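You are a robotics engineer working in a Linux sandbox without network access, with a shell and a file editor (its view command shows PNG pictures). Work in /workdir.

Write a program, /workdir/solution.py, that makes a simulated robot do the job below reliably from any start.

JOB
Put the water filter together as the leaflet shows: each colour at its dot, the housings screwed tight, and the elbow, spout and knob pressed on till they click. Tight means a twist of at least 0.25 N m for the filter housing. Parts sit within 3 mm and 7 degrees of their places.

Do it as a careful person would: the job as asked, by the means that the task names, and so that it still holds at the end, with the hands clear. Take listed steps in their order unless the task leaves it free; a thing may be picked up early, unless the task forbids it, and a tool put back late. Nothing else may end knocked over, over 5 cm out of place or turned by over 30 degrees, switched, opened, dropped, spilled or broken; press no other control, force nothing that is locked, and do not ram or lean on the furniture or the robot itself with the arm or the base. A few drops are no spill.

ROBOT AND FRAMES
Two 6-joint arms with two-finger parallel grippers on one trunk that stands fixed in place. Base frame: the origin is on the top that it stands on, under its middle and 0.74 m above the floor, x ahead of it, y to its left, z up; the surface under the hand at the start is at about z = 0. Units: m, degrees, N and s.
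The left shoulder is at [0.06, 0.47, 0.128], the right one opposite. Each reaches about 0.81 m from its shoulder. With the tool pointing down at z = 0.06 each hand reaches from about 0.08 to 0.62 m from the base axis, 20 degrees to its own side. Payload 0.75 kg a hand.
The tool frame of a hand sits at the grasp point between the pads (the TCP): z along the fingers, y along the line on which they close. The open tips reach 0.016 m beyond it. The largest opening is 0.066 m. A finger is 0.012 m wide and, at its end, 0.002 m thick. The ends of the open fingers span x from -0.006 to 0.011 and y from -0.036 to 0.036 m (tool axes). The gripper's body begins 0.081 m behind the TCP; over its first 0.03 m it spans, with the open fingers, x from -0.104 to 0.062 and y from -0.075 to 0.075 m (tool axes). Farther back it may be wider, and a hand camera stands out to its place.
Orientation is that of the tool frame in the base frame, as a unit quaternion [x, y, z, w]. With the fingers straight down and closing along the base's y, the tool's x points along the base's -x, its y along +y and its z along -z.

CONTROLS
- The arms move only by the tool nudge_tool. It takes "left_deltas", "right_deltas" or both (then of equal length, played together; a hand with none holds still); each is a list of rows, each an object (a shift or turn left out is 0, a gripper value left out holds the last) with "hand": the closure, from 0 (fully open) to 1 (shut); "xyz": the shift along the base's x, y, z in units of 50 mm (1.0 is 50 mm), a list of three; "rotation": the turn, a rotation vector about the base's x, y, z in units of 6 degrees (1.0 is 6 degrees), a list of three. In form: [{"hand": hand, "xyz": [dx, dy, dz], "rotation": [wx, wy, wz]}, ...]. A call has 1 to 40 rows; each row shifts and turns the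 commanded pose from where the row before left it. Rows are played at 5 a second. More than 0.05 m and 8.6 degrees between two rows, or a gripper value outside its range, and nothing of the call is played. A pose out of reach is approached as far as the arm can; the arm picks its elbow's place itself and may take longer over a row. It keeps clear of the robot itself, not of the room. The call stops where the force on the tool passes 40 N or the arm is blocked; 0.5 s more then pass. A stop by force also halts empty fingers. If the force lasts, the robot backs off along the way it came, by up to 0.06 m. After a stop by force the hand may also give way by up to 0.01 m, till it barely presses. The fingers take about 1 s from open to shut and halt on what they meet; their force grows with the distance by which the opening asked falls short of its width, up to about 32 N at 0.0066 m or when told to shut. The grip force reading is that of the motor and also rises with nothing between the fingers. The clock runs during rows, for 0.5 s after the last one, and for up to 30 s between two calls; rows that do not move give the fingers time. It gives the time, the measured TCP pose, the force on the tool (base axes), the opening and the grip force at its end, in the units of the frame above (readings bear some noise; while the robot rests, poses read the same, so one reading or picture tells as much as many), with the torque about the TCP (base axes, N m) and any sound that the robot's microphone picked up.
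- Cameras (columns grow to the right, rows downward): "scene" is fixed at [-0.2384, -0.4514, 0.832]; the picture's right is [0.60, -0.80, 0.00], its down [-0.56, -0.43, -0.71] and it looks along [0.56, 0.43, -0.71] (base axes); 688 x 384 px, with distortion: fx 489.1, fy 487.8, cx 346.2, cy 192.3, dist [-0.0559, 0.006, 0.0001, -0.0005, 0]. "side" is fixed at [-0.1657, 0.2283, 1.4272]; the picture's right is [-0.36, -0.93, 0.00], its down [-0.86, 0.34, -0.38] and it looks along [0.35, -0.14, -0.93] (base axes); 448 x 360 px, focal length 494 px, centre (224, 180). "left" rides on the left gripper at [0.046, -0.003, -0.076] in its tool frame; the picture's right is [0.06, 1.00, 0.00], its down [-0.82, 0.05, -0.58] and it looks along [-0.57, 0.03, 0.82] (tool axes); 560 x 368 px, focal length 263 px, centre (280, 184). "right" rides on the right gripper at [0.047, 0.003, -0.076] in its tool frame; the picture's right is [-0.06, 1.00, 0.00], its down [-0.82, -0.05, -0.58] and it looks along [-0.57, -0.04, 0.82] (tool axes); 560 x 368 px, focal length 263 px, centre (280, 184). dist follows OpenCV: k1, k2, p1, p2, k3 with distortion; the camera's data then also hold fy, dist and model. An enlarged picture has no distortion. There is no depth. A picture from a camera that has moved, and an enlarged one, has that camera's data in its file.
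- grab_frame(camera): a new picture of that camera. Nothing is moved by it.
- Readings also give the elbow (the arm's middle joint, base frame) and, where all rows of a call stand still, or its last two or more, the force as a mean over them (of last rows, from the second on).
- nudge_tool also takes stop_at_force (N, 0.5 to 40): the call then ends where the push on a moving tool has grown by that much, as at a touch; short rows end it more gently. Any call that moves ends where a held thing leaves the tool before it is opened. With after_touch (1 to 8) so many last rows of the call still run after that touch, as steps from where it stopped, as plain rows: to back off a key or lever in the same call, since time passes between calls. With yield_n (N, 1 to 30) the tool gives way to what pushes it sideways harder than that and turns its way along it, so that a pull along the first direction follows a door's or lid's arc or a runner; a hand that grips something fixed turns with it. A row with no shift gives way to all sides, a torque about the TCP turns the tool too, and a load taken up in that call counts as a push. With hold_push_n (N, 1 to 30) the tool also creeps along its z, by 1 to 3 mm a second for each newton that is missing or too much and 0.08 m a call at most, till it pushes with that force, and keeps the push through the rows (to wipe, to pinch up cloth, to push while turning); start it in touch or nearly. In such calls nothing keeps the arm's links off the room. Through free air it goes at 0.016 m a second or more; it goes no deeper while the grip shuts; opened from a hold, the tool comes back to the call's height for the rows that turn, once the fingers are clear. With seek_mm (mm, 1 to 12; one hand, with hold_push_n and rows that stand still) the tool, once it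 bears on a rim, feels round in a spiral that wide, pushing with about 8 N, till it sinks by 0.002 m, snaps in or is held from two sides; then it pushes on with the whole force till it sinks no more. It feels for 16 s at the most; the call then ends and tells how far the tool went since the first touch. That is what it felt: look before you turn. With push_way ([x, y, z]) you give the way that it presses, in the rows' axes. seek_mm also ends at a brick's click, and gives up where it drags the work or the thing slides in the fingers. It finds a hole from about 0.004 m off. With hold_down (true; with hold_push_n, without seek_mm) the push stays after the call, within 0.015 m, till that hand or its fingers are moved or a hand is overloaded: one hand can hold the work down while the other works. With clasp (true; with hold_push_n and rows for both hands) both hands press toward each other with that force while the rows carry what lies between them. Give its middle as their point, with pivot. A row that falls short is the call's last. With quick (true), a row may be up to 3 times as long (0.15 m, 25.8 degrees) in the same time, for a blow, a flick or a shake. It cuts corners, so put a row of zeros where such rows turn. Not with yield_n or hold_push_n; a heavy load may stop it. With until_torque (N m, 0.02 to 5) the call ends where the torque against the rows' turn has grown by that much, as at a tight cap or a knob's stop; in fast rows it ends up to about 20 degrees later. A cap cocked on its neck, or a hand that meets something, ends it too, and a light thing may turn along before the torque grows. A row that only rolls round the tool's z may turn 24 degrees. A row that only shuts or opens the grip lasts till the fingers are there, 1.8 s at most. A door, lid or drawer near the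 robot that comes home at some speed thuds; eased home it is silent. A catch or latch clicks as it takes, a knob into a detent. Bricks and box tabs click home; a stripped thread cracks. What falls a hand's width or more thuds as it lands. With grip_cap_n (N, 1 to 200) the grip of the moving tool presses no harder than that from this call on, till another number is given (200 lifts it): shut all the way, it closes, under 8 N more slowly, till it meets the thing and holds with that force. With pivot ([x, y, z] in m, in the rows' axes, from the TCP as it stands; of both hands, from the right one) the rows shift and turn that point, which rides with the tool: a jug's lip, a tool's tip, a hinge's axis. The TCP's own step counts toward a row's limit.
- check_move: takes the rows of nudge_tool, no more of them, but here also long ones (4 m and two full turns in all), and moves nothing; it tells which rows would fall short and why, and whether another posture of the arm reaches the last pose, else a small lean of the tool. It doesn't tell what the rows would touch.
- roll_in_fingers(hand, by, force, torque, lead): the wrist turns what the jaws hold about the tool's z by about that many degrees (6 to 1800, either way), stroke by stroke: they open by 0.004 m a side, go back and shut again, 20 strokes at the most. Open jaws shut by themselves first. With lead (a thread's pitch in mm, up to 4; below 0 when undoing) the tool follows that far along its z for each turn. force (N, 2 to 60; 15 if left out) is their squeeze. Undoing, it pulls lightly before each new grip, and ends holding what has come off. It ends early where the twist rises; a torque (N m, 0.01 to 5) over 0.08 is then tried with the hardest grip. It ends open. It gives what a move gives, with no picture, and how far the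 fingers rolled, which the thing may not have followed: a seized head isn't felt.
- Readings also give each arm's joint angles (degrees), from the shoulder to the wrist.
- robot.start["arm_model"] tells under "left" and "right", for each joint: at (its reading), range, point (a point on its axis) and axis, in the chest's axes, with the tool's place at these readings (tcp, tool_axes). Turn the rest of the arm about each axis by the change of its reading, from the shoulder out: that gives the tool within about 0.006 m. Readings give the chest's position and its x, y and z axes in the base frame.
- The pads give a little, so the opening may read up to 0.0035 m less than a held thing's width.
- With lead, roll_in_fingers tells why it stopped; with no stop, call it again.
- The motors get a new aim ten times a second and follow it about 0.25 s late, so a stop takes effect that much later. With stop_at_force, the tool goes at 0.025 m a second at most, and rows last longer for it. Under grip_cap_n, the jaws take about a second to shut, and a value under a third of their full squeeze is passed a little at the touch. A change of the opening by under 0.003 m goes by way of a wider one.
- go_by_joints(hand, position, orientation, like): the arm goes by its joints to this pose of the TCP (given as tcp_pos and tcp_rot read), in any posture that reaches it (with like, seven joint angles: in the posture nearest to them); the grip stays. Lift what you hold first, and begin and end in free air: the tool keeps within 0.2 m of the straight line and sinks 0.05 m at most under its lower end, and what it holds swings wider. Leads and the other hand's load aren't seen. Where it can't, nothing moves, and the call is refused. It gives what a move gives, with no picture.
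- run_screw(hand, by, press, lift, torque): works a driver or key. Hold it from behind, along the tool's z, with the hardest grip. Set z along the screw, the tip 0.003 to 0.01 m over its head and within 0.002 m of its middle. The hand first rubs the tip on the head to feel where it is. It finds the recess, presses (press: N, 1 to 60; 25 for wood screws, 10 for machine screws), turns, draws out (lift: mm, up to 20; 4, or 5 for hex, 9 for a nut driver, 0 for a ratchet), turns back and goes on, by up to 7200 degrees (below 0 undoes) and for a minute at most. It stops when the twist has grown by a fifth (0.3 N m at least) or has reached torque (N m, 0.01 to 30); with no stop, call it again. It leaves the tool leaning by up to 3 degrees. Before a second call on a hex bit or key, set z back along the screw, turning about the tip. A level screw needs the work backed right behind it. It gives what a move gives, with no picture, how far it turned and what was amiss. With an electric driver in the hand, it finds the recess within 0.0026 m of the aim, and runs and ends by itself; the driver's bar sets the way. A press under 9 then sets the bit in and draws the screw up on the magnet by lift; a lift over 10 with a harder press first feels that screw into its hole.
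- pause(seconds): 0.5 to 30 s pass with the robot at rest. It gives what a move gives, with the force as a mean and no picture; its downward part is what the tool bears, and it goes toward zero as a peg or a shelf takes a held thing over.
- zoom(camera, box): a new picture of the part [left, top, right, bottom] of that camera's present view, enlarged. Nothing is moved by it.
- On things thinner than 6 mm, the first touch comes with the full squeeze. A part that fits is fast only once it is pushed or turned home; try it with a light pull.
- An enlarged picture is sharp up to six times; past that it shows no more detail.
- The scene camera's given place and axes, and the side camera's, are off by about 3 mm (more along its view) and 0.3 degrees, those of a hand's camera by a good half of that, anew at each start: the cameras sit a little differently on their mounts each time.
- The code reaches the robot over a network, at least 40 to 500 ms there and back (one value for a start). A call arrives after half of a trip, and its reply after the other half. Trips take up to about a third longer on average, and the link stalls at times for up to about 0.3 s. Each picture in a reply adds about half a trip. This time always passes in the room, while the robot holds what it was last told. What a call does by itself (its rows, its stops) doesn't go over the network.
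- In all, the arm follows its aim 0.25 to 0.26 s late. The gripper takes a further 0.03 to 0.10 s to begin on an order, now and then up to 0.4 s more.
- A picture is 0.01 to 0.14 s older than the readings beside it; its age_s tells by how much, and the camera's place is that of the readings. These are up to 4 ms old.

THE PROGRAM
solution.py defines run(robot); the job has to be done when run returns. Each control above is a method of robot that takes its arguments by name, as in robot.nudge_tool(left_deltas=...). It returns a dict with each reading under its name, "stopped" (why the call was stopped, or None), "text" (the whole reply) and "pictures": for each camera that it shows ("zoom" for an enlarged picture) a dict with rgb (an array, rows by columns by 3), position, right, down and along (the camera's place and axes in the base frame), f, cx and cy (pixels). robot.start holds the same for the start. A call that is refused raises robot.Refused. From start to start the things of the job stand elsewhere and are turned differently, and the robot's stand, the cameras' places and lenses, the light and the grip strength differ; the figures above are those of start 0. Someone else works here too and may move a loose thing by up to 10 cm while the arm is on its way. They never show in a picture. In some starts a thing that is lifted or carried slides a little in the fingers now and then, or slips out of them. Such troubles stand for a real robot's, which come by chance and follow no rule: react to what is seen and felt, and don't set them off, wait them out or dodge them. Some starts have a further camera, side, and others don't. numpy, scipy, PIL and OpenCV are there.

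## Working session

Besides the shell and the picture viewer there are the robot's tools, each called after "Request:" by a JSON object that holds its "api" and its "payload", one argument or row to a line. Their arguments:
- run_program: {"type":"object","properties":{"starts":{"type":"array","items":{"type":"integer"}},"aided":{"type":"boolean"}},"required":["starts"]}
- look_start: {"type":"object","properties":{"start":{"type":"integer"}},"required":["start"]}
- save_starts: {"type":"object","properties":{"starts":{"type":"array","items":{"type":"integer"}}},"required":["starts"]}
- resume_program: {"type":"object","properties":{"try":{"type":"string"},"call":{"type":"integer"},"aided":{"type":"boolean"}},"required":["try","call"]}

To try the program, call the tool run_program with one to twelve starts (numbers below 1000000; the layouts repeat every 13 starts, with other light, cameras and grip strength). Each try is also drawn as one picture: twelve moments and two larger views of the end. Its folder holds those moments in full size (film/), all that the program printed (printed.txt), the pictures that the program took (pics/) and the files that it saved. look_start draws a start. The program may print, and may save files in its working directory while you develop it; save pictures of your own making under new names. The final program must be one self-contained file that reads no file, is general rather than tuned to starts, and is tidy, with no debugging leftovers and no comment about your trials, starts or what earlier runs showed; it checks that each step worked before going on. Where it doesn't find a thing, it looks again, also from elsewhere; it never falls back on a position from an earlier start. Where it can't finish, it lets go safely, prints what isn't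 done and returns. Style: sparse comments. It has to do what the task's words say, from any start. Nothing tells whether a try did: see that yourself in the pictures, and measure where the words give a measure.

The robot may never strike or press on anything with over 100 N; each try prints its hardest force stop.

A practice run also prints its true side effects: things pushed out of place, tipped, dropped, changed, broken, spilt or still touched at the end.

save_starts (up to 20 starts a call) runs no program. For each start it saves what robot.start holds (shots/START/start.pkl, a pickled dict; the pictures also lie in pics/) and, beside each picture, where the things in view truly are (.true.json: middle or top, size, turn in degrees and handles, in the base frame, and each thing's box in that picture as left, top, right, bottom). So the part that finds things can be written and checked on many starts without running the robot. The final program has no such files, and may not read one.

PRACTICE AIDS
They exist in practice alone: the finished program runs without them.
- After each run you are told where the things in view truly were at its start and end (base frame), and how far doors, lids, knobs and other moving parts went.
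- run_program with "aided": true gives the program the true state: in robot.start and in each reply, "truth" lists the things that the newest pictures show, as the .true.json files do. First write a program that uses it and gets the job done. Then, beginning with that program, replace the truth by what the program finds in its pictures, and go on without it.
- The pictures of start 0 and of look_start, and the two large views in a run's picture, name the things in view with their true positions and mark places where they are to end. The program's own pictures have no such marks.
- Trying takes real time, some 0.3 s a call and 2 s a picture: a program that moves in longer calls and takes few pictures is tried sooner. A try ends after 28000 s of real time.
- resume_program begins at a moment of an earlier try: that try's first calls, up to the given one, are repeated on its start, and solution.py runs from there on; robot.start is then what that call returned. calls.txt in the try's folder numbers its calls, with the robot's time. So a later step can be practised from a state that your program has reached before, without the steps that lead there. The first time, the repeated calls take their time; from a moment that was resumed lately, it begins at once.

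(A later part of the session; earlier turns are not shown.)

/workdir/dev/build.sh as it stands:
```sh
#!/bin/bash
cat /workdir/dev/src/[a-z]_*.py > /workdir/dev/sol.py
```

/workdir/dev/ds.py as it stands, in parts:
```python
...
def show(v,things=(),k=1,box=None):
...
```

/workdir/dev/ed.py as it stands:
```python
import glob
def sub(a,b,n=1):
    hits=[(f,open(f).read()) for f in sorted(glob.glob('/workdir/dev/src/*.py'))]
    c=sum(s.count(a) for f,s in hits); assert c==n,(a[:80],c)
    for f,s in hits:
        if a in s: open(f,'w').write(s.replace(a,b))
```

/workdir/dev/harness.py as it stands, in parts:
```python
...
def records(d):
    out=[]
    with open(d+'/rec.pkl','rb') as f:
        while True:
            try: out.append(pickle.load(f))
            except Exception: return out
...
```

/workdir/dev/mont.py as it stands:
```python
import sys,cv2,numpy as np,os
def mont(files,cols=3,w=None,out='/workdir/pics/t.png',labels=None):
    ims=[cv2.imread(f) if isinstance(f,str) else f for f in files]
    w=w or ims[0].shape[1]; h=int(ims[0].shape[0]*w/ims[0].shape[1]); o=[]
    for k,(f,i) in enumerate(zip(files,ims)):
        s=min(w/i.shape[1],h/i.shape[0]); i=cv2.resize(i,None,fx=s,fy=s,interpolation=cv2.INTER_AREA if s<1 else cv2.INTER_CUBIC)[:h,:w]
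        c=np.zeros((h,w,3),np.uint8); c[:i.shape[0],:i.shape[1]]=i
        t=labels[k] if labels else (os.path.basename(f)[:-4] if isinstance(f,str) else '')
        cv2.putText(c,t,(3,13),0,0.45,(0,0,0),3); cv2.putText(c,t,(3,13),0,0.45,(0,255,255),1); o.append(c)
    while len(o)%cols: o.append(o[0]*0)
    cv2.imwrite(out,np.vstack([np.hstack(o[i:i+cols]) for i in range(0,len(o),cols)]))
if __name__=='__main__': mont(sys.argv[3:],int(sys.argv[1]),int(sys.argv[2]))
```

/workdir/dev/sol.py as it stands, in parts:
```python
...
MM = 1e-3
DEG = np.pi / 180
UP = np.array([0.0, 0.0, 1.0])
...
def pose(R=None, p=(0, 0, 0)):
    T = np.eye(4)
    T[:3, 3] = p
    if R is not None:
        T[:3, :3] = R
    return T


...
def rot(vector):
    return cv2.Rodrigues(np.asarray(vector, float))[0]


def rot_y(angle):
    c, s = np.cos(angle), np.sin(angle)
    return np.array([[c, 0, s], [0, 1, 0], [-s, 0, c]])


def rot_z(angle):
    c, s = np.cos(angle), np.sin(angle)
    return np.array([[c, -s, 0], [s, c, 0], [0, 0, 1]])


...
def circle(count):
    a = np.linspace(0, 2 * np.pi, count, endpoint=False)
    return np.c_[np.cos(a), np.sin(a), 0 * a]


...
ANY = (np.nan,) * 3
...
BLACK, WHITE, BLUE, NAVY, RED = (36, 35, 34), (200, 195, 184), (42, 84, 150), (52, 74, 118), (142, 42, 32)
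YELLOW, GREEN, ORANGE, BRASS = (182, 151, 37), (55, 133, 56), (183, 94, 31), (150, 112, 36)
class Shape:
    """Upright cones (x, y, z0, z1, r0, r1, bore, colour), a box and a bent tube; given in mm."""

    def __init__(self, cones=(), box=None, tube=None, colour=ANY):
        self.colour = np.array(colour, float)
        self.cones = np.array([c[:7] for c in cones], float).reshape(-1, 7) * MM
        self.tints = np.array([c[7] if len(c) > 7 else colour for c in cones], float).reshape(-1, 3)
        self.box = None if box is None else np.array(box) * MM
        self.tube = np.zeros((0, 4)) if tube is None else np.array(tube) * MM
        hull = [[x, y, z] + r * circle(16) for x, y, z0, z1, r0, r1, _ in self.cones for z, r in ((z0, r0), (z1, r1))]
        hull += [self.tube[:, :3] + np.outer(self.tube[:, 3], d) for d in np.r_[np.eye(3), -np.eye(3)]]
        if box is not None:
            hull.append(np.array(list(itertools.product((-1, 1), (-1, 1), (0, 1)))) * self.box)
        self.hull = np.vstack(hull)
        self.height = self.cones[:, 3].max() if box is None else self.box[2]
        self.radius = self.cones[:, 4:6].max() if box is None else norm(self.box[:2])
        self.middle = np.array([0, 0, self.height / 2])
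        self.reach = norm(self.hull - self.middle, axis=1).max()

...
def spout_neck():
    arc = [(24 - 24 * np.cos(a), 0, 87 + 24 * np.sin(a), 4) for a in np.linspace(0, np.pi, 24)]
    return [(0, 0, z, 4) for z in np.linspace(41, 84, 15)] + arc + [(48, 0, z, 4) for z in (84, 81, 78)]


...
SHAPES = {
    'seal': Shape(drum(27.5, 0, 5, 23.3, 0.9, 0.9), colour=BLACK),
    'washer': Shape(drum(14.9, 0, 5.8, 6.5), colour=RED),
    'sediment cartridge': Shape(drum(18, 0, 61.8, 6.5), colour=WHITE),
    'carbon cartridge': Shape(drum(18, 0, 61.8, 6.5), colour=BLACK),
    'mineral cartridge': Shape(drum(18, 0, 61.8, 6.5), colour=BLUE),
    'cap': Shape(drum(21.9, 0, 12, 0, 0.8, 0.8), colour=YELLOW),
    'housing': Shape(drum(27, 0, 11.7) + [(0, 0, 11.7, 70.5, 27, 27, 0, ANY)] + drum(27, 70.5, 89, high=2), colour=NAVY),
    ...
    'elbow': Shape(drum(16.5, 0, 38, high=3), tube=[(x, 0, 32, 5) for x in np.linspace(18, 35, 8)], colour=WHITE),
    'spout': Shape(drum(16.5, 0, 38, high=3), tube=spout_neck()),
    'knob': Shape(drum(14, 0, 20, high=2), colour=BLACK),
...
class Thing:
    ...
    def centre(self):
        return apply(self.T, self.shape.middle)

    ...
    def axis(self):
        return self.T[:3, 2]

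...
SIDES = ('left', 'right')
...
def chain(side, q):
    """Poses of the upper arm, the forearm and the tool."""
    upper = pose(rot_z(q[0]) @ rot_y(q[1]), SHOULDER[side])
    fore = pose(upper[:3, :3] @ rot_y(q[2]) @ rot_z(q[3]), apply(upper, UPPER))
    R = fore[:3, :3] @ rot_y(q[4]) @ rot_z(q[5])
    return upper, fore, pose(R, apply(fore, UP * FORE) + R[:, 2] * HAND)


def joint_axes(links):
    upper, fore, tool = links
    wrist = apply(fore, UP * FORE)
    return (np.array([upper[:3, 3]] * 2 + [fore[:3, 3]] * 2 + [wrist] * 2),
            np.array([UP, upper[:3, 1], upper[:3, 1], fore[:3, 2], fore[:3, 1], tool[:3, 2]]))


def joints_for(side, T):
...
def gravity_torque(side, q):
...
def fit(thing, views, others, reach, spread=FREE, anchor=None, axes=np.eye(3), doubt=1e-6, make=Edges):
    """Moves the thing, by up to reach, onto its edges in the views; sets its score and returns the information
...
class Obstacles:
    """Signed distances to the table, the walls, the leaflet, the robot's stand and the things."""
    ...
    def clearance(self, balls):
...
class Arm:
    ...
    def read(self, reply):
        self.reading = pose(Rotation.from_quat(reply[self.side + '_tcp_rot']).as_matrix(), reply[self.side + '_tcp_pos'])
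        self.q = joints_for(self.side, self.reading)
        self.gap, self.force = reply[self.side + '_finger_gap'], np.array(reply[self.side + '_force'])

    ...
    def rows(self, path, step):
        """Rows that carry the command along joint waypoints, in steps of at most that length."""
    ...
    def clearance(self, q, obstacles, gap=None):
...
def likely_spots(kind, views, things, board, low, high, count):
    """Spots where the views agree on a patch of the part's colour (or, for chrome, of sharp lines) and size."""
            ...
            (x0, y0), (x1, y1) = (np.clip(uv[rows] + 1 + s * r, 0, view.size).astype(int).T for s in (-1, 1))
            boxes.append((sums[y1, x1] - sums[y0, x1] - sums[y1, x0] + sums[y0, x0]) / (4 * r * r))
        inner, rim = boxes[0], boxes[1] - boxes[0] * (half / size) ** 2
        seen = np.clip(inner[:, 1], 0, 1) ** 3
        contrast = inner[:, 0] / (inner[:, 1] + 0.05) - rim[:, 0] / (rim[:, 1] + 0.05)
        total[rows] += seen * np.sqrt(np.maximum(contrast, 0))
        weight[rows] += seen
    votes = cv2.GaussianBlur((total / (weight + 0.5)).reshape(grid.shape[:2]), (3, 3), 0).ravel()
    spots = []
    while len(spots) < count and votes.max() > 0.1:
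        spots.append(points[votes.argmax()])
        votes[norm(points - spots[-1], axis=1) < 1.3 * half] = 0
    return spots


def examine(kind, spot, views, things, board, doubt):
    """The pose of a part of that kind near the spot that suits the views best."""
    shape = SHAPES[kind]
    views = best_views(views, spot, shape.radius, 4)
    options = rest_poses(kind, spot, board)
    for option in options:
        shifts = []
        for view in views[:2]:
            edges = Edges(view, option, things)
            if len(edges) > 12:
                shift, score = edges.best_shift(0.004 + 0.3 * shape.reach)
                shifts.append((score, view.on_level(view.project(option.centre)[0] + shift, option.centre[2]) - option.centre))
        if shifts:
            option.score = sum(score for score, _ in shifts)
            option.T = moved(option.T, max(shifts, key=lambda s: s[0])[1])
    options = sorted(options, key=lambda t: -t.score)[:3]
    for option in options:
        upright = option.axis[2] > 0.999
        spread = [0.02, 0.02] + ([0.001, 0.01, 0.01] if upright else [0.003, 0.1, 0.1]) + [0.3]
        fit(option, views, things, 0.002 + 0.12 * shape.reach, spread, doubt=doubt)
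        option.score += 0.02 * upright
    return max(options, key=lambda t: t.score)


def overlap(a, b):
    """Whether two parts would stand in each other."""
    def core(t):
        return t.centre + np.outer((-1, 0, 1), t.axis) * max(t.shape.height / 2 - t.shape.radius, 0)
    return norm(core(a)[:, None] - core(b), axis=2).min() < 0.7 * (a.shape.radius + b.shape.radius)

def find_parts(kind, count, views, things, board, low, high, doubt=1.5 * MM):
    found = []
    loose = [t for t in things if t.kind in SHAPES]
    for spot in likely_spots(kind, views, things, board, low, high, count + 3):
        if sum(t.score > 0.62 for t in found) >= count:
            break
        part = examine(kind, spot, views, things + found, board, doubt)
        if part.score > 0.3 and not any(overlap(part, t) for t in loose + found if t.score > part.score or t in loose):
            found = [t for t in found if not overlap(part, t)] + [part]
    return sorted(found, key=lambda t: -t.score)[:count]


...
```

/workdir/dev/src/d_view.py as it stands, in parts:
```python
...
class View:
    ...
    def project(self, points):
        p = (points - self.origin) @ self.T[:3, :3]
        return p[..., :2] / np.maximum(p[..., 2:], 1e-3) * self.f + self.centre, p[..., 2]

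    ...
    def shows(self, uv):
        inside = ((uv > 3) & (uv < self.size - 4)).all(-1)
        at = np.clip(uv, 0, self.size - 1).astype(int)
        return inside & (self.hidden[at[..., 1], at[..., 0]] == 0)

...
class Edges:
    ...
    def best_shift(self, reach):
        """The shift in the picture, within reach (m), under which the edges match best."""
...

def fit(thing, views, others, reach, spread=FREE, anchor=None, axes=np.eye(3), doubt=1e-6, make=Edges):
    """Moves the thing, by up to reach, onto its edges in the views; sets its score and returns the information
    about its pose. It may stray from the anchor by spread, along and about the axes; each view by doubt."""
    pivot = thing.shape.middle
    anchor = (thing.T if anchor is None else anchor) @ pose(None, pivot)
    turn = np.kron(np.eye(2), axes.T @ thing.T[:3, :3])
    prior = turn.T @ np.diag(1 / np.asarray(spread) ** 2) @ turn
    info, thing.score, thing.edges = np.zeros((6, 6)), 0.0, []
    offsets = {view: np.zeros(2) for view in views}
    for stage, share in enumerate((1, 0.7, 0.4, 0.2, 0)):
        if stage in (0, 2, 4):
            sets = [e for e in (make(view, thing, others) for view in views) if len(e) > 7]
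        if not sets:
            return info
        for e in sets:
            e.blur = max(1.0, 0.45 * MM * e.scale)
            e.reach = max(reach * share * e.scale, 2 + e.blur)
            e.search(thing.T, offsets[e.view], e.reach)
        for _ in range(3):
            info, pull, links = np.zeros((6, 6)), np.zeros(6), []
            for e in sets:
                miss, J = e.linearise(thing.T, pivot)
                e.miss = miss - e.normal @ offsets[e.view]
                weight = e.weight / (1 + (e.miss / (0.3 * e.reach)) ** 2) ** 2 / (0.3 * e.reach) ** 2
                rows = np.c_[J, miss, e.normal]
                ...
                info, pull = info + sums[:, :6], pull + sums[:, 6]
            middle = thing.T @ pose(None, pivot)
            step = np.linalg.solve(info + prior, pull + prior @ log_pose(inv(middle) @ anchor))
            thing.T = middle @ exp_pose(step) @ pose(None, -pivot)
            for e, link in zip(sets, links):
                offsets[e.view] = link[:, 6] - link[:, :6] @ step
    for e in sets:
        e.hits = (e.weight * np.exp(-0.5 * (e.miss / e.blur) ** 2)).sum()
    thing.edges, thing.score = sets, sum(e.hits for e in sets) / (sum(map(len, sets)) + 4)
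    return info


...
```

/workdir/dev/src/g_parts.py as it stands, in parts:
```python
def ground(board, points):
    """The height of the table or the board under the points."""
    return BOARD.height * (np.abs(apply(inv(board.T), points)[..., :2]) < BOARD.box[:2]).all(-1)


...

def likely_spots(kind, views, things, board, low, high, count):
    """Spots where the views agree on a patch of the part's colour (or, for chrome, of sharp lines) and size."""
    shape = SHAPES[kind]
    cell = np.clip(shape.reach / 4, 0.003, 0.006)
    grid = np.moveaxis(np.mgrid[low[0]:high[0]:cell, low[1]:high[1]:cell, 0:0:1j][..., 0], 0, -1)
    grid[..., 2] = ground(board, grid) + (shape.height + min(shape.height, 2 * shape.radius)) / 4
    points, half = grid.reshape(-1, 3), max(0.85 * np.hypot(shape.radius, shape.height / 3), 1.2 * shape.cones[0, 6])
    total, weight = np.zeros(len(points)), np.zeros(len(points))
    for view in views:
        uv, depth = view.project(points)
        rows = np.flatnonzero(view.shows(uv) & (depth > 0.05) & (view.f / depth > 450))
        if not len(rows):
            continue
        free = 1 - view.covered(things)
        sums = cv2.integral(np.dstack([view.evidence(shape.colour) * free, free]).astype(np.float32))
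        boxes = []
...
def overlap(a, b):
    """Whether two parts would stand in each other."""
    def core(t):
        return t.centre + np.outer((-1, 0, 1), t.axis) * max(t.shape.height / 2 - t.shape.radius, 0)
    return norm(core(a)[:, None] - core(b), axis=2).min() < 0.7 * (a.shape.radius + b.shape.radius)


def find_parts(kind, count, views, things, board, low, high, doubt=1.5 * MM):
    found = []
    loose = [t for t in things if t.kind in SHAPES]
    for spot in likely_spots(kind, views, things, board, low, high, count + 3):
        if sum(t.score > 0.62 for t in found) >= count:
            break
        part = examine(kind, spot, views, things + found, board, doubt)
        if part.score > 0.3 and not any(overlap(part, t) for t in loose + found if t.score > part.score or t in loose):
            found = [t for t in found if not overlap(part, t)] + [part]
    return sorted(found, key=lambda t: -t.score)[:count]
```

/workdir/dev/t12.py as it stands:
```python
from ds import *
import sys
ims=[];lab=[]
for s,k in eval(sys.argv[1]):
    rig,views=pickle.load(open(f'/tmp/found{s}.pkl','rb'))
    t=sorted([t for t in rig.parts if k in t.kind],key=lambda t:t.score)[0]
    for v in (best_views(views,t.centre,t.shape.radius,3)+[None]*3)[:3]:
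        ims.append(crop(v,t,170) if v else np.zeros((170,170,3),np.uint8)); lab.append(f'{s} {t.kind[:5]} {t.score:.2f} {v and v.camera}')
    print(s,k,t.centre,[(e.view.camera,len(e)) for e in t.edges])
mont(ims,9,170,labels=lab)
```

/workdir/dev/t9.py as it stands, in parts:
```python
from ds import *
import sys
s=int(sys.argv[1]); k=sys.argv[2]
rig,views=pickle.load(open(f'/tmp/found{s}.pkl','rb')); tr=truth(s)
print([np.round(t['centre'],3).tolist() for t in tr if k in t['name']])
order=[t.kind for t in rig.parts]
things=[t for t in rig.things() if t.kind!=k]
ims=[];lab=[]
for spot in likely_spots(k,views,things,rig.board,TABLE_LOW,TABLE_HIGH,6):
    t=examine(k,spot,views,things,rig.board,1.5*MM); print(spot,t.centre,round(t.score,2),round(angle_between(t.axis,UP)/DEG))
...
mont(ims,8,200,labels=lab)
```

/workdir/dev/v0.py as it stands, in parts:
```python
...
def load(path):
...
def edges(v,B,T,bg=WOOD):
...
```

View /workdir/pics/t.png

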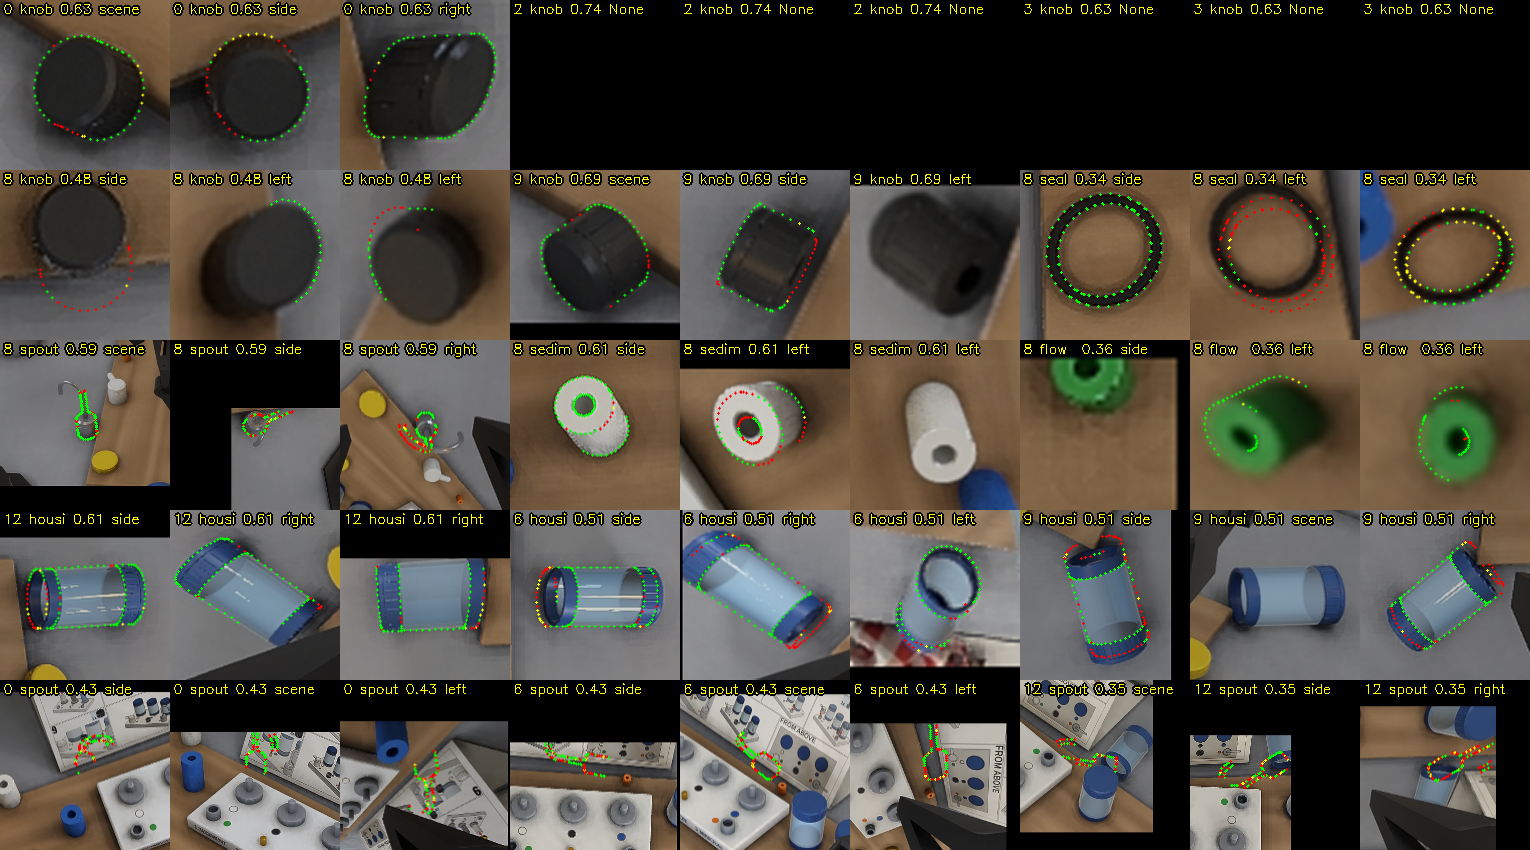

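```bash
cd /workdir/dev; python3 - <<'E'
from ed import sub
sub("""    spots = []
    while len(spots) < count and votes.max() > 0.1:""","""    rows = np.flatnonzero(votes > 0.1)
    room = Obstacles(board, [t for t in things if t is not board], floor=-1).clearance(np.c_[points[rows, :2], np.full((len(rows), 2), (0.025, 0))])
    votes[rows[room < 0.5 * shape.radius]] = 0
    spots = []
    while len(spots) < count and votes.max() > 0.1:""")
sub("""    options = sorted(options, key=lambda t: -t.score)[:3]
    for option in options:
        upright = option.axis[2] > 0.999
        spread = [0.02, 0.02] + ([0.001, 0.01, 0.01] if upright else [0.003, 0.1, 0.1]) + [0.3]
        fit(option, views, things, 0.002 + 0.12 * shape.reach, spread, doubt=doubt)
        option.score += 0.02 * upright
    return max(options, key=lambda t: t.score)
""","""    options = sorted(options, key=lambda t: -t.score)[:3]
    for option in options:
        refit(option, views, things, doubt)
    best = max(options, key=lambda t: t.score)
    if len(shape.tube) and best.axis[2] > 0.7:
        turns = [rot_z(a * DEG) for a in range(30, 360, 30)]
    else:
        turns = [rot_y(np.pi)] * int(kind == 'housing' and best.axis[2] < 0.7)
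    options = [Thing(kind, best.T @ pose(R, shape.middle - R @ shape.middle)) for R in turns if 0.4 < best.score < 0.75]
    for option in options:
        refit(option, views, things, doubt)
    return max([best] + options, key=lambda t: t.score)
""")
sub("""def examine(kind,""","""def refit(part, views, things, doubt):
    upright = part.axis[2] > 0.999
    spread = [0.02, 0.02] + ([0.001, 0.01, 0.01] if upright else [0.003, 0.1, 0.1]) + [0.3]
    fit(part, views, things, 0.002 + 0.06 * part.shape.reach, spread, doubt=doubt, hunt=0.004 + 0.1 * part.shape.reach)
    part.score += 0.02 * upright


def examine(kind,""")
sub("doubt=1e-6, make=Edges):","doubt=1e-6, hunt=0.0, make=Edges):")
sub("""            e.blur = max(1.0, 0.45 * MM * e.scale)
""","""            if hunt and stage == 0:
                offsets[e.view] = e.best_shift(hunt)[0]
            e.blur = max(1.0, 0.45 * MM * e.scale)
""")
sub("sum(e.hits for e in sets) / (sum(map(len, sets)) + 4)","sum(e.hits for e in sets) / (sum(map(len, sets)) + 5 * len(views))")
sub("likely_spots(kind, views, things, board, low, high, count + 3)","likely_spots(kind, views, things, board, low, high, count + (9 if kind == 'spout' else 4))")
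sub("if sum(t.score > 0.62 for t in found) >= count:","if sum(t.score > 1.5 * t.shape.least for t in found) >= count:")
sub("if part.score > 0.3 and not","if part.score > part.shape.least and not")
sub("tube=None, colour=ANY):\n        self.colour = np.array(colour, float)","tube=None, colour=ANY, least=0.45):\n        self.colour, self.least = np.array(colour, float), least")
sub('a box and a bent tube; given in mm."""','a box and a bent tube; given in mm.\n    A fit that scores under least is not this shape."""')
for c in ('RED','GREEN','ORANGE'): sub(f"5), colour={c}),",f"5), colour={c}, least=0.28),")
sub("colour=YELLOW),","colour=YELLOW, least=0.33),"); sub("colour=BLUE),","colour=BLUE, least=0.33),"); sub("0.9, 0.9), colour=BLACK),","0.9, 0.9), colour=BLACK, least=0.36),")
sub("tube=spout_neck()),","tube=spout_neck(), least=0.52),")
sub("doubt=1.5 * MM):","doubt=2.5 * MM):")
E
./build.sh; (python3 t4.py "[0,1,2,3,4,5,6]" > /tmp/a.txt & python3 t4.py "[7,8,9,10,11,12]" > /tmp/b.txt; wait); cat /tmp/a.txt /tmp/b.txt | sed 's/:0\./:/g'
```

```text
0 [0.367 0.02 ] 31 s hous:71? hous:61 hous:58? cap:65 cap:63 cap:44 mine:56 wash:54 wash:53 wash:42 flow:58 chec:44 carb:81 seal:69 MISSING-seal knob:58?t33 sedi:77 elbo:77?t90 MISSING-spout
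1 [0.367 0.018] 27 s hous:71? MISSING-housing cap:63 cap:63 cap:47 mine:58 wash:50 wash:47 wash:40 flow:53 chec:44 carb:78 seal:87 MISSING-seal knob:54? sedi:79 elbo:73? spou:79?
2 [0.314 0.014] 22 s hous:76? MISSING-housing cap:57 cap:50 cap:50 mine:56 wash:49? wash:49 wash:40 flow:53 chec:45 carb:80 seal:83 seal:55 MISSING-seal knob:65?t80 sedi:73 elbo:70? spou:80?
3 [0.364 0.017] 35 s hous:71? hous:61? hous:60 cap:62 cap:50 cap:47 mine:55 wash:57 wash:55 wash:45 flow:46 chec:48 carb:82 seal:70 seal:65 MISSING-seal knob:53? sedi:73 elbo:68? spou:77?
4 [0.309 0.015] 50 s hous:68?t91 hous:56? MISSING-housing cap:62 cap:45 cap:44 mine:47!e8,t90/90 wash:48 wash:37 wash:33!e6,t0/0 flow:43 chec:47 carb:75 seal:66 seal:63 seal:62!e10,t0/20 knob:76? sedi:75 elbo:69? spou:76?
5 [0.366 0.014] 23 s hous:72?t90 hous:67?t90 hous:65 cap:62 cap:54 cap:52 mine:56 wash:48 wash:46 wash:42 flow:43 chec:49 carb:78 seal:79 seal:72 seal:65!e13,t0/0 knob:60? sedi:76 elbo:79? spou:79?
6 [0.315 0.016] 47 s hous:60?t90 MISSING-housing cap:60 cap:59 cap:48 mine:47 wash:50 wash:47 wash:43 flow:39 chec:41 carb:80 seal:90 MISSING-seal knob:60? sedi:74 elbo:79? MISSING-spout
7 [0.365 0.018] 21 s hous:69? hous:52!e10,t1/0 MISSING-housing cap:58 cap:53 cap:51 mine:56 wash:48 wash:45 wash:34 flow:52 chec:40 carb:84 seal:80 seal:68 MISSING-seal knob:79? sedi:71 elbo:75? spou:80?
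8 [0.362 0.017] 28 s hous:70?t89 MISSING-housing cap:64 cap:59 cap:59 mine:51 wash:51 wash:47 wash:44 flow:45!e8,t0/0 chec:44 carb:82 seal:51 MISSING-seal knob:58? sedi:67 elbo:74? spou:64?
9 [0.365 0.018] 26 s hous:73?t90 MISSING-housing cap:67 cap:64 cap:57 mine:55 wash:55 wash:53 wash:47 flow:54 chec:36 carb:81 seal:84 seal:68 MISSING-seal knob:64?t89 sedi:76 elbo:75? spou:74?
10 [0.365 0.017] 19 s hous:72?t89 hous:69? hous:66 cap:65 cap:57 cap:46 mine:50 wash:51 wash:44 wash:39 flow:46 chec:46 carb:80 seal:76 seal:68 MISSING-seal knob:70? sedi:78 elbo:76? spou:80?
11 [0.364 0.016] 40 s hous:64? hous:51? MISSING-housing cap:65 cap:56 cap:43 mine:53 wash:49 wash:44 wash:41 flow:42 chec:49 carb:80 seal:78 seal:75 MISSING-seal knob:52? sedi:72 elbo:70? spou:76?
12 [0.316 0.014] 39 s hous:70? hous:68 hous:60?t90 cap:63 cap:58 cap:54 mine:50 wash:50 wash:47 wash:37 flow:43 chec:42 carb:74 seal:73 MISSING-seal knob:58? sedi:77 elbo:77? MISSING-spout
```

```bash
cd /workdir/dev; python3 - <<'E'
from ed import sub
sub("(0.025, 0))])","(0.03, 0))])")
E
./build.sh; (python3 t4.py "[0,1,2,3,4,5,6]" > /tmp/a.txt & python3 t4.py "[7,8,9,10,11,12]" > /tmp/b.txt; wait); cat /tmp/a.txt /tmp/b.txt | sed 's/:0\./:/g'; python3 - <<'E'
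from ds import *
ims=[]
for s in (0,6,12,2):
    rig,views=pickle.load(open(f'/tmp/found{s}.pkl','rb'))
    for v in views:
        if v.camera=='side':
            c=v.project(np.array([.3,-.3,0]))[0]
            if (c>30).all() and (c<v.size-30).all(): ims.append(show(v)); break
mont(ims,4,440)
E
```

```text
0 [0.367 0.02 ] 60 s hous:71? hous:61 hous:58? cap:65 cap:63 cap:44 mine:56 wash:54 wash:53 wash:42 flow:58 chec:44 carb:81 seal:70 seal:69 seal:53 knob:58?t33 sedi:77 elbo:77?t90 spou:74?
1 [0.367 0.018] 28 s hous:71? hous:65 hous:61? cap:63 cap:58 cap:55 mine:58 wash:50 wash:47 wash:40 flow:53 chec:44 carb:78 seal:87 seal:60 seal:57 knob:58?t90 sedi:79 elbo:73? spou:79?
2 [0.314 0.014] 32 s hous:76? hous:66 hous:66 cap:57 cap:50 cap:50 mine:56 wash:49? wash:49 wash:40 flow:53 chec:45 carb:80 seal:83 seal:51 seal:43 knob:65?t80 sedi:73 elbo:70? spou:79?
3 [0.364 0.017] 50 s hous:71? hous:61? hous:60 cap:62 cap:50 cap:47 mine:55 wash:57 wash:55 wash:45 flow:46 chec:48 carb:82 seal:71 seal:70 seal:64 knob:53? sedi:73 elbo:68? spou:77?
4 [0.309 0.015] 48 s hous:68?t91 hous:64 hous:62? cap:62 cap:45 cap:44 mine:47!e8,t90/90 wash:48 wash:37 wash:33!e6,t0/0 flow:43 chec:47 carb:75 seal:65 seal:63 seal:62!e10,t0/20 knob:76? sedi:75 elbo:69? spou:76?
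5 [0.366 0.014] 25 s hous:72?t90 hous:67?t90 hous:65 cap:62 cap:54 cap:52 mine:56 wash:48 wash:46 wash:42 flow:43 chec:49 carb:78 seal:79 seal:72 seal:65!e13,t0/0 knob:60? sedi:76 elbo:79? spou:79?
6 [0.315 0.016] 36 s hous:63 hous:61? hous:60?t90 cap:60 cap:59 cap:48 mine:47 wash:50 wash:47 wash:43 flow:39 chec:35 carb:80 seal:90 seal:80 seal:58 knob:60? sedi:74 elbo:79? spou:80?
7 [0.365 0.018] 27 s hous:65? hous:60? hous:52 cap:58 cap:53 cap:51 mine:56 wash:48 wash:45 wash:34 flow:52 chec:40 carb:84 seal:80 seal:68 seal:55 knob:79? sedi:71 elbo:75? spou:80?
8 [0.362 0.017] 43 s hous:70?t89 hous:68? hous:63 cap:64 cap:62 cap:59 mine:51 wash:51 wash:47 wash:44 flow:45!e8,t0/0 chec:44 carb:82 seal:71 seal:51 MISSING-seal knob:58? sedi:67 elbo:74? spou:64?
9 [0.365 0.018] 58 s hous:73?t90 hous:67 hous:65? cap:67 cap:64 cap:61 mine:55 wash:55 wash:53 wash:47 flow:54 chec:36 carb:81 seal:84 seal:68 seal:59 knob:64?t89 sedi:76 elbo:75? spou:74?
10 [0.365 0.017] 25 s hous:73?t89 hous:69? hous:64 cap:65 cap:57 cap:46 mine:50 wash:51 wash:44 wash:39 flow:46 chec:46 carb:80 seal:76 seal:69 seal:54 knob:70? sedi:78 elbo:76? spou:80?
11 [0.364 0.016] 55 s hous:65 hous:57? hous:51? cap:65 cap:56 cap:43 mine:53 wash:49 wash:44 wash:41 flow:42 chec:49 carb:80 seal:78 seal:75 seal:65 knob:52? sedi:72 elbo:70? spou:76?
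12 [0.316 0.014] 47 s hous:70? hous:68 hous:60?t90 cap:63 cap:58 cap:54 mine:50 wash:50 wash:47 wash:37 flow:43 chec:42 carb:74 seal:80 seal:73 seal:58 knob:58? sedi:77 elbo:77? MISSING-spout
```

View /workdir/pics/t.png

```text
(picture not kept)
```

```bash
cd /workdir/dev; python3 t12.py "[(1,'knob'),(2,'knob')]"; python3 t9.py 2 knob; python3 t9.py 8 seal; sed -i 's/TABLE_HIGH,6)/TABLE_HIGH,int(sys.argv[3]) if len(sys.argv)>3 else 6)/' t9.py; python3 t9.py 12 spout 12
```

```text
1 knob [ 0.146 -0.421  0.014] [('side', 25), ('side', 25)]
2 knob [0.032 0.373 0.014] [('side', 16), ('side', 22)]
[]
[0.231 0.042 0.022] [0.228 0.041 0.022] 0.49 0
[0.218 0.055 0.022] [0.229 0.041 0.024] 0.26 86
[0.467 0.348 0.01 ] [0.464 0.33  0.011] 0.27 89
[0.029 0.365 0.01 ] [0.032 0.373 0.014] 0.65 80
[0.231 0.025 0.022] [0.23  0.04  0.025] 0.33 85
[0.158 0.412 0.01 ] [0.151 0.401 0.027] 0.26 92
[[0.451, 0.354, 0.015], [0.252, 0.138, 0.015], [0.305, 0.383, 0.015]]
[0.446 0.352 0.015] [0.445 0.353 0.015] 0.52 0
[0.242 0.136 0.015] [0.248 0.138 0.015] 0.7 0
[0.296 0.382 0.015] [0.304 0.386 0.014] 0.34 0
[0.302 0.418 0.003] [0.309 0.43  0.014] 0.09 0
[ 0.626 -0.134  0.003] [ 0.613 -0.138  0.002] 0.06 0
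[0.266 0.406 0.015] [0.256 0.389 0.012] 0.07 13
[]
[0.656 0.25  0.018] [0.678 0.209 0.017] 0.25 87
[ 0.47  -0.212  0.018] [ 0.478 -0.195  0.014] 0.38 100
[0.158 0.112 0.018] [0.148 0.117 0.017] 0.37 82
[0.452 0.346 0.03 ] [0.448 0.339 0.014] 0.38 92
[ 0.386 -0.386  0.018] [ 0.411 -0.398  0.021] 0.43 21
[0.512 0.25  0.018] [0.525 0.236 0.014] 0.42 92
[0.242 0.418 0.018] [0.276 0.427 0.013] 0.39 92
[ 0.164 -0.002  0.018] [ 0.152 -0.039  0.009] 0.42 90
[ 0.656 -0.128  0.018] [ 0.699 -0.104  0.015] 0.46 100
[0.422 0.418 0.018] [0.414 0.396 0.019] 0.42 0
[0.164 0.052 0.018] [0.149 0.041 0.021] 0.35 92
[0.158 0.226 0.018] [0.148 0.225 0.019] 0.32 0
```

```bash
cd /workdir/dev; python3 - <<'E'
from ed import sub
s=open('src/g_parts.py').read()
a=s.index("def likely_spots"); b=s.index("    total, weight = np.zeros(len(points))")
s=s[:a]+'''def free_room(points, things, board):
    balls = np.c_[points[:, :2], np.full((len(points), 2), (0.03, 0))]
    return Obstacles(board, [t for t in things if t is not board], floor=-1).clearance(balls)


def likely_spots(shape, level, half, views, things, board, low, high, count):
    """Spots where the views agree on a patch of that half size and the part's colour (for chrome: sharp lines)."""
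    cell = np.clip(half / 4, 0.003, 0.006)
    grid = np.moveaxis(np.mgrid[low[0]:high[0]:cell, low[1]:high[1]:cell, 0:0:1j][..., 0], 0, -1)
    grid[..., 2] = ground(board, grid) + level
    points = grid.reshape(-1, 3)
'''+s[b:]
a=s.index("    room = Obstacles(board"); b=s.index("    spots = []")
s=s[:a]+"    votes[rows[free_room(points[rows], things, board) < 0.5 * shape.radius]] = 0\n"+s[b:]
a=s.index("def find_parts")
s=s[:a]+'''def find_parts(kind, count, views, things, board, low, high, doubt=2.5 * MM):
    shape, found = SHAPES[kind], []
    level = (shape.height + min(shape.height, 2 * shape.radius)) / 4
    half = max(0.85 * np.hypot(shape.radius, shape.height / 3), 1.2 * shape.cones[0, 6])
    spots = likely_spots(shape, level, half, views, things, board, low, high, count + 4)
    if kind == 'spout':
        necks = likely_spots(shape, 0.055, 0.012, views, things, board, low, high, 5)
        spots = [p - UP * (0.055 - level) for p in necks] + spots
    loose = [t for t in things if t.kind in SHAPES]
    for spot in spots:
        if sum(t.score > 1.25 * shape.least for t in found) >= count:
            break
        part = examine(kind, spot, views, things + found, board, doubt)
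        rivals = loose + [t for t in found if t.score > part.score]
        if part.score > shape.least and not any(overlap(part, t) for t in rivals):
            if free_room(part.centre[None], [t for t in things if t not in loose], board) > 0.4 * shape.radius:
                found = [t for t in found if not overlap(part, t)] + [part]
    return sorted(found, key=lambda t: -t.score)[:count]


'''
open('src/g_parts.py','w').write(s)
sub("colour=BLACK, least=0.36","colour=BLACK, least=0.32")
E
./build.sh; (python3 t4.py "[0,1,2,3,4,5,6]" > /tmp/a.txt & python3 t4.py "[7,8,9,10,11,12]" > /tmp/b.txt; wait); cat /tmp/a.txt /tmp/b.txt | sed 's/:0\./:/g; s/hous:.* wash:[0-9]* flow/flow/'
```

```text
0 [0.367 0.02 ] 43 s flow:39 chec:35 carb:81 seal:70 seal:69 seal:53 knob:58?t33 sedi:77 elbo:78?t90 MISSING-spout
1 [0.367 0.018] 34 s flow:42 chec:44 carb:76 seal:87 seal:60 seal:57 knob:60?t90 sedi:79 elbo:73? spou:79?
2 [0.314 0.014] 36 s hous:76? hous:66 hous:64 cap:57 cap:50 cap:47 mine:56 wash:49 wash:40 wash:37? flow:41 chec:45 carb:80 seal:83 seal:51 seal:43 knob:52? sedi:72 elbo:70? spou:80?
3 [0.364 0.017] 41 s flow:46 chec:38 carb:82 seal:71 seal:70 seal:64 knob:54?t91 sedi:72 elbo:68? spou:75?
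4 [0.309 0.015] 25 s hous:68?t91 hous:64 hous:62? cap:61 cap:44 cap:44 mine:47!e8,t90/90 wash:48 wash:34 wash:33!e6,t0/0 flow:43 chec:47 carb:75 seal:65 seal:63 seal:62!e10,t0/20 knob:75? sedi:75 elbo:69? spou:76?
5 [0.366 0.014] 23 s flow:43 chec:37 carb:78 seal:79 seal:72 seal:65!e13,t0/0 knob:61? sedi:76 elbo:79? spou:79?
6 [0.315 0.016] 31 s flow:39 chec:35 carb:80 seal:90 seal:80 seal:58 knob:60? sedi:74 elbo:79? spou:80?
7 [0.365 0.018] 32 s flow:42 chec:37 carb:84 seal:80 seal:68 seal:55 knob:77? sedi:70 elbo:75? spou:80?
8 [0.362 0.017] 34 s flow:45!e8,t0/0 chec:44 carb:80 seal:71 seal:51 seal:34 knob:57? sedi:69 elbo:74? spou:67?
9 [0.365 0.018] 28 s flow:42 chec:36 carb:80 seal:84 seal:68 seal:59 knob:64?t89 sedi:76 elbo:75? spou:74?
10 [0.365 0.017] 30 s flow:41 chec:38 carb:81 seal:76 seal:69 seal:54 knob:70? sedi:78 elbo:76? spou:80?
11 [0.364 0.016] 39 s flow:42 chec:49 carb:80 seal:78 seal:75 seal:65 knob:53? sedi:72 elbo:70? spou:76?
12 [0.316 0.014] 27 s flow:43 chec:35 carb:75 seal:80 seal:73 seal:58 knob:58? sedi:75 elbo:77? spou:80?
```

```bash
cd /workdir/dev; python3 - <<'E'
from ds import *
ims=[]
for s in (1,3):
    rig,views=pickle.load(open(f'/tmp/found{s}.pkl','rb'))
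    t=[t for t in rig.parts if t.kind=='knob'][0]; print(t.centre,[(e.view.camera,len(e)) for e in t.edges])
    for v in [t.edges[0].view]+[v for v in views if v.camera=='scene' and v.shows(v.project(np.array([.18,.38,0]))[0])][:1]:
        im=show(v,[t]); im[cv2.morphologyEx(v.hidden,cv2.MORPH_GRADIENT,np.ones((2,2)))>0]=(255,0,255)
        for sy in (1,-1):
            for u in v.project(np.array([.06,.47*sy,0.0])+.102*circle(40))[0]: cv2.circle(im,tuple(np.clip(u,-999,999).astype(int).tolist()),1,(0,255,255),-1)
        ims.append(im)
mont(ims,4,440)
E
```

```text
[ 0.146 -0.421  0.012] [('side', 24), ('scene', 13), ('side', 24), ('scene', 13)]
[ 0.036 -0.376  0.014] [('side', 16), ('side', 16)]
```

View /workdir/pics/t.png

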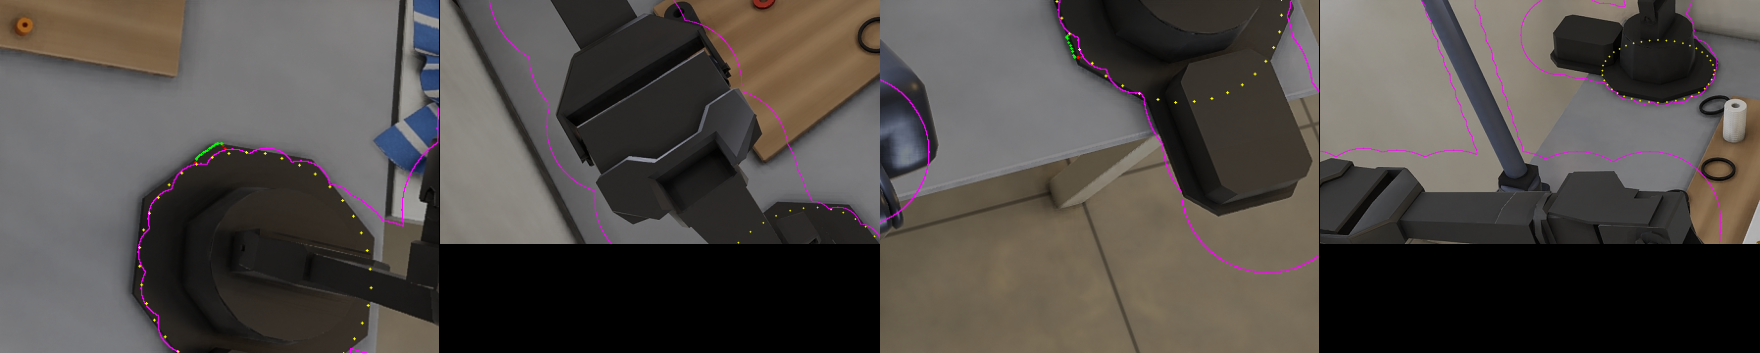

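```bash
cd /workdir/dev; python3 - <<'E'
from ed import sub
sub("UP, 0.022, 0.102)","UP, 0.03, 0.106)")
sub("((0.01, 0.08, 0.02),","((0.01, 0.087, 0.02),")
sub("low, high, count + 4)","low, high, count + (9 if kind == 'spout' else 4))")
E
./build.sh; cat > stiff.py <<'E'
from ds import *
import harness
for d in ('010_start1','009_start5'):
  R=harness.records('/workdir/runs/'+d)
  for side in SIDES:
    def P(r): return pose(Rotation.from_quat(r[side+'_tcp_rot']).as_matrix(),r[side+'_tcp_pos'])
    C=P(R[0][2]); X=[];Y=[];G=[]
    for name,k,r in R[1:]:
        if name=='nudge_tool' and side+'_deltas' in k:
            for row in k[side+'_deltas']:
                C=pose(rot(np.array(row.get('rotation',[0,0,0]))*6*DEG)@C[:3,:3],C[:3,3]+np.array(row.get('xyz',[0,0,0]))*.05)
            T=P(r); q=joints_for(side,T); o,a=joint_axes(chain(side,q))
            tau=np.cross(a,T[:3,3]-o)@np.array(r[side+'_force'])+a@np.array(r[side+'_wrist_torque'])
            X.append(joints_for(side,C)-q); Y.append(tau); G.append(gravity_torque(side,q))
    X,Y,G=map(np.array,(X,Y,G)); out=[]
    for j in range(6):
        A=np.c_[X[:,j],np.ones(len(X)),G[:,j]]; c=np.linalg.lstsq(A,Y[:,j],rcond=None)[0]; out.append(f'k{c[0]:.0f} b{c[1]:.2f} g{c[2]:.2f} sd{Y[:,j].std():.2f}/{(A@c-Y[:,j]).std():.2f}')
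    print(d,side,len(X),*out,sep=' | ')
E
python3 stiff.py; python3 - <<'E'
import sys; sys.path.insert(0,'/workdir/dev')
import harness
R=harness.records('/workdir/runs/010_start1')
r=[x for x in R if x[0]=='nudge_tool'][3][2]; print({k:v for k,v in r.items() if k not in('pictures','text') and not k.startswith('right')}); print(r['text'][:900])
E
```

```text
010_start1 | left | 32 | k2 b-0.00 g0.00 sd0.34/0.34 | k10 b-0.33 g0.10 sd0.37/0.26 | k-48 b7.95 g-1.92 sd1.07/0.67 | k-2 b0.04 g-0.18 sd0.14/0.12 | k31 b0.46 g-1.27 sd0.72/0.58 | k-2 b-0.00 g2.96 sd0.04/0.03
010_start1 | right | 45 | k-10 b0.01 g0.00 sd0.25/0.24 | k15 b-0.22 g0.09 sd0.45/0.34 | k-57 b4.14 g-1.09 sd1.11/0.63 | k-0 b0.04 g-0.25 sd0.15/0.13 | k30 b0.22 g-0.78 sd0.70/0.58 | k-3 b0.01 g1.44 sd0.05/0.04
009_start5 | left | 15 | k7 b0.15 g0.00 sd0.19/0.18 | k10 b-0.40 g0.13 sd0.39/0.30 | k-35 b19.53 g-4.57 sd1.18/1.01 | k-1 b0.05 g-0.12 sd0.08/0.07 | k6 b0.38 g0.09 sd0.80/0.79 | k-1 b0.04 g11.26 sd0.04/0.03
009_start5 | right | 15 | k2 b-0.17 g0.00 sd0.23/0.23 | k21 b-0.16 g0.08 sd0.39/0.22 | k-45 b12.78 g-3.20 sd1.18/0.87 | k-0 b-0.06 g-0.26 sd0.08/0.07 | k5 b-0.02 g-0.11 sd0.83/0.83 | k-2 b0.01 g-7.98 sd0.05/0.04
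{'stopped': None, 'clock': 12.9, 'left_tcp_pos': [0.3479, 0.0654, 0.2366], 'left_tcp_rot': [0.135, 0.991, -0.001, -0.022], 'left_force': [-3.0, 5.2, -2.9], 'left_wrist_torque': [0.03, -0.03, -0.03], 'left_finger_gap': 0.0661, 'left_grip_force': 0.1, 'left_joint angles': [53.8, 34.0, 0.0, 37.9, 2.1, 109.8, 38.9], 'left_elbow': [0.1859, 0.294, 0.3417], "left joints allow a turn about the tool's z of": [210.0, -130.0], 'chest position': [-0.0001, -0.0, 0.1281], 'chest axes': [[1.0, 0.0, 0.0], [0.0, 1.0, 0.0], [0.0, 0.0, 1.0]]}
clock: 12.9
left_tcp_pos: [0.3479, 0.0654, 0.2366]
left_tcp_rot: [0.135, 0.991, -0.001, -0.022]
left_force: [-3.0, 5.2, -2.9]
left_wrist_torque: [0.03, -0.03, -0.03]
left_finger_gap: 0.0661
left_grip_force: 0.1
left_joint angles: [53.8, 34.0, 0.0, 37.9, 2.1, 109.8, 38.9]
left_elbow: [0.1859, 0.294, 0.3417]
right_tcp_pos: [0.3812, -0.4706, 0.298]
right_tcp_rot: [0.0, 1.0, 0.003, 0.025]
right_force: [-0.3, 0.7, 0.3]
right_wrist_torque: [-0.03, 0.06, -0.04]
right_finger_gap: 0.0663
right_grip_force: 0.1
right_joint angles: [-0.3, -7.8, 0.0, 85.5, 0.3, 99.5, -0.3]
right_elbow: [0.0791, -0.4721, 0.4342]
left joints allow a turn about the tool's z of: [210.0, -130.0]
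chest position: [-0.0001, -0.0, 0.1281]
chest axes: [[1.0, 0.0, 0.0], [0.0, 1.0, 0.0], [0.0, 0.0, 1.0]]
```

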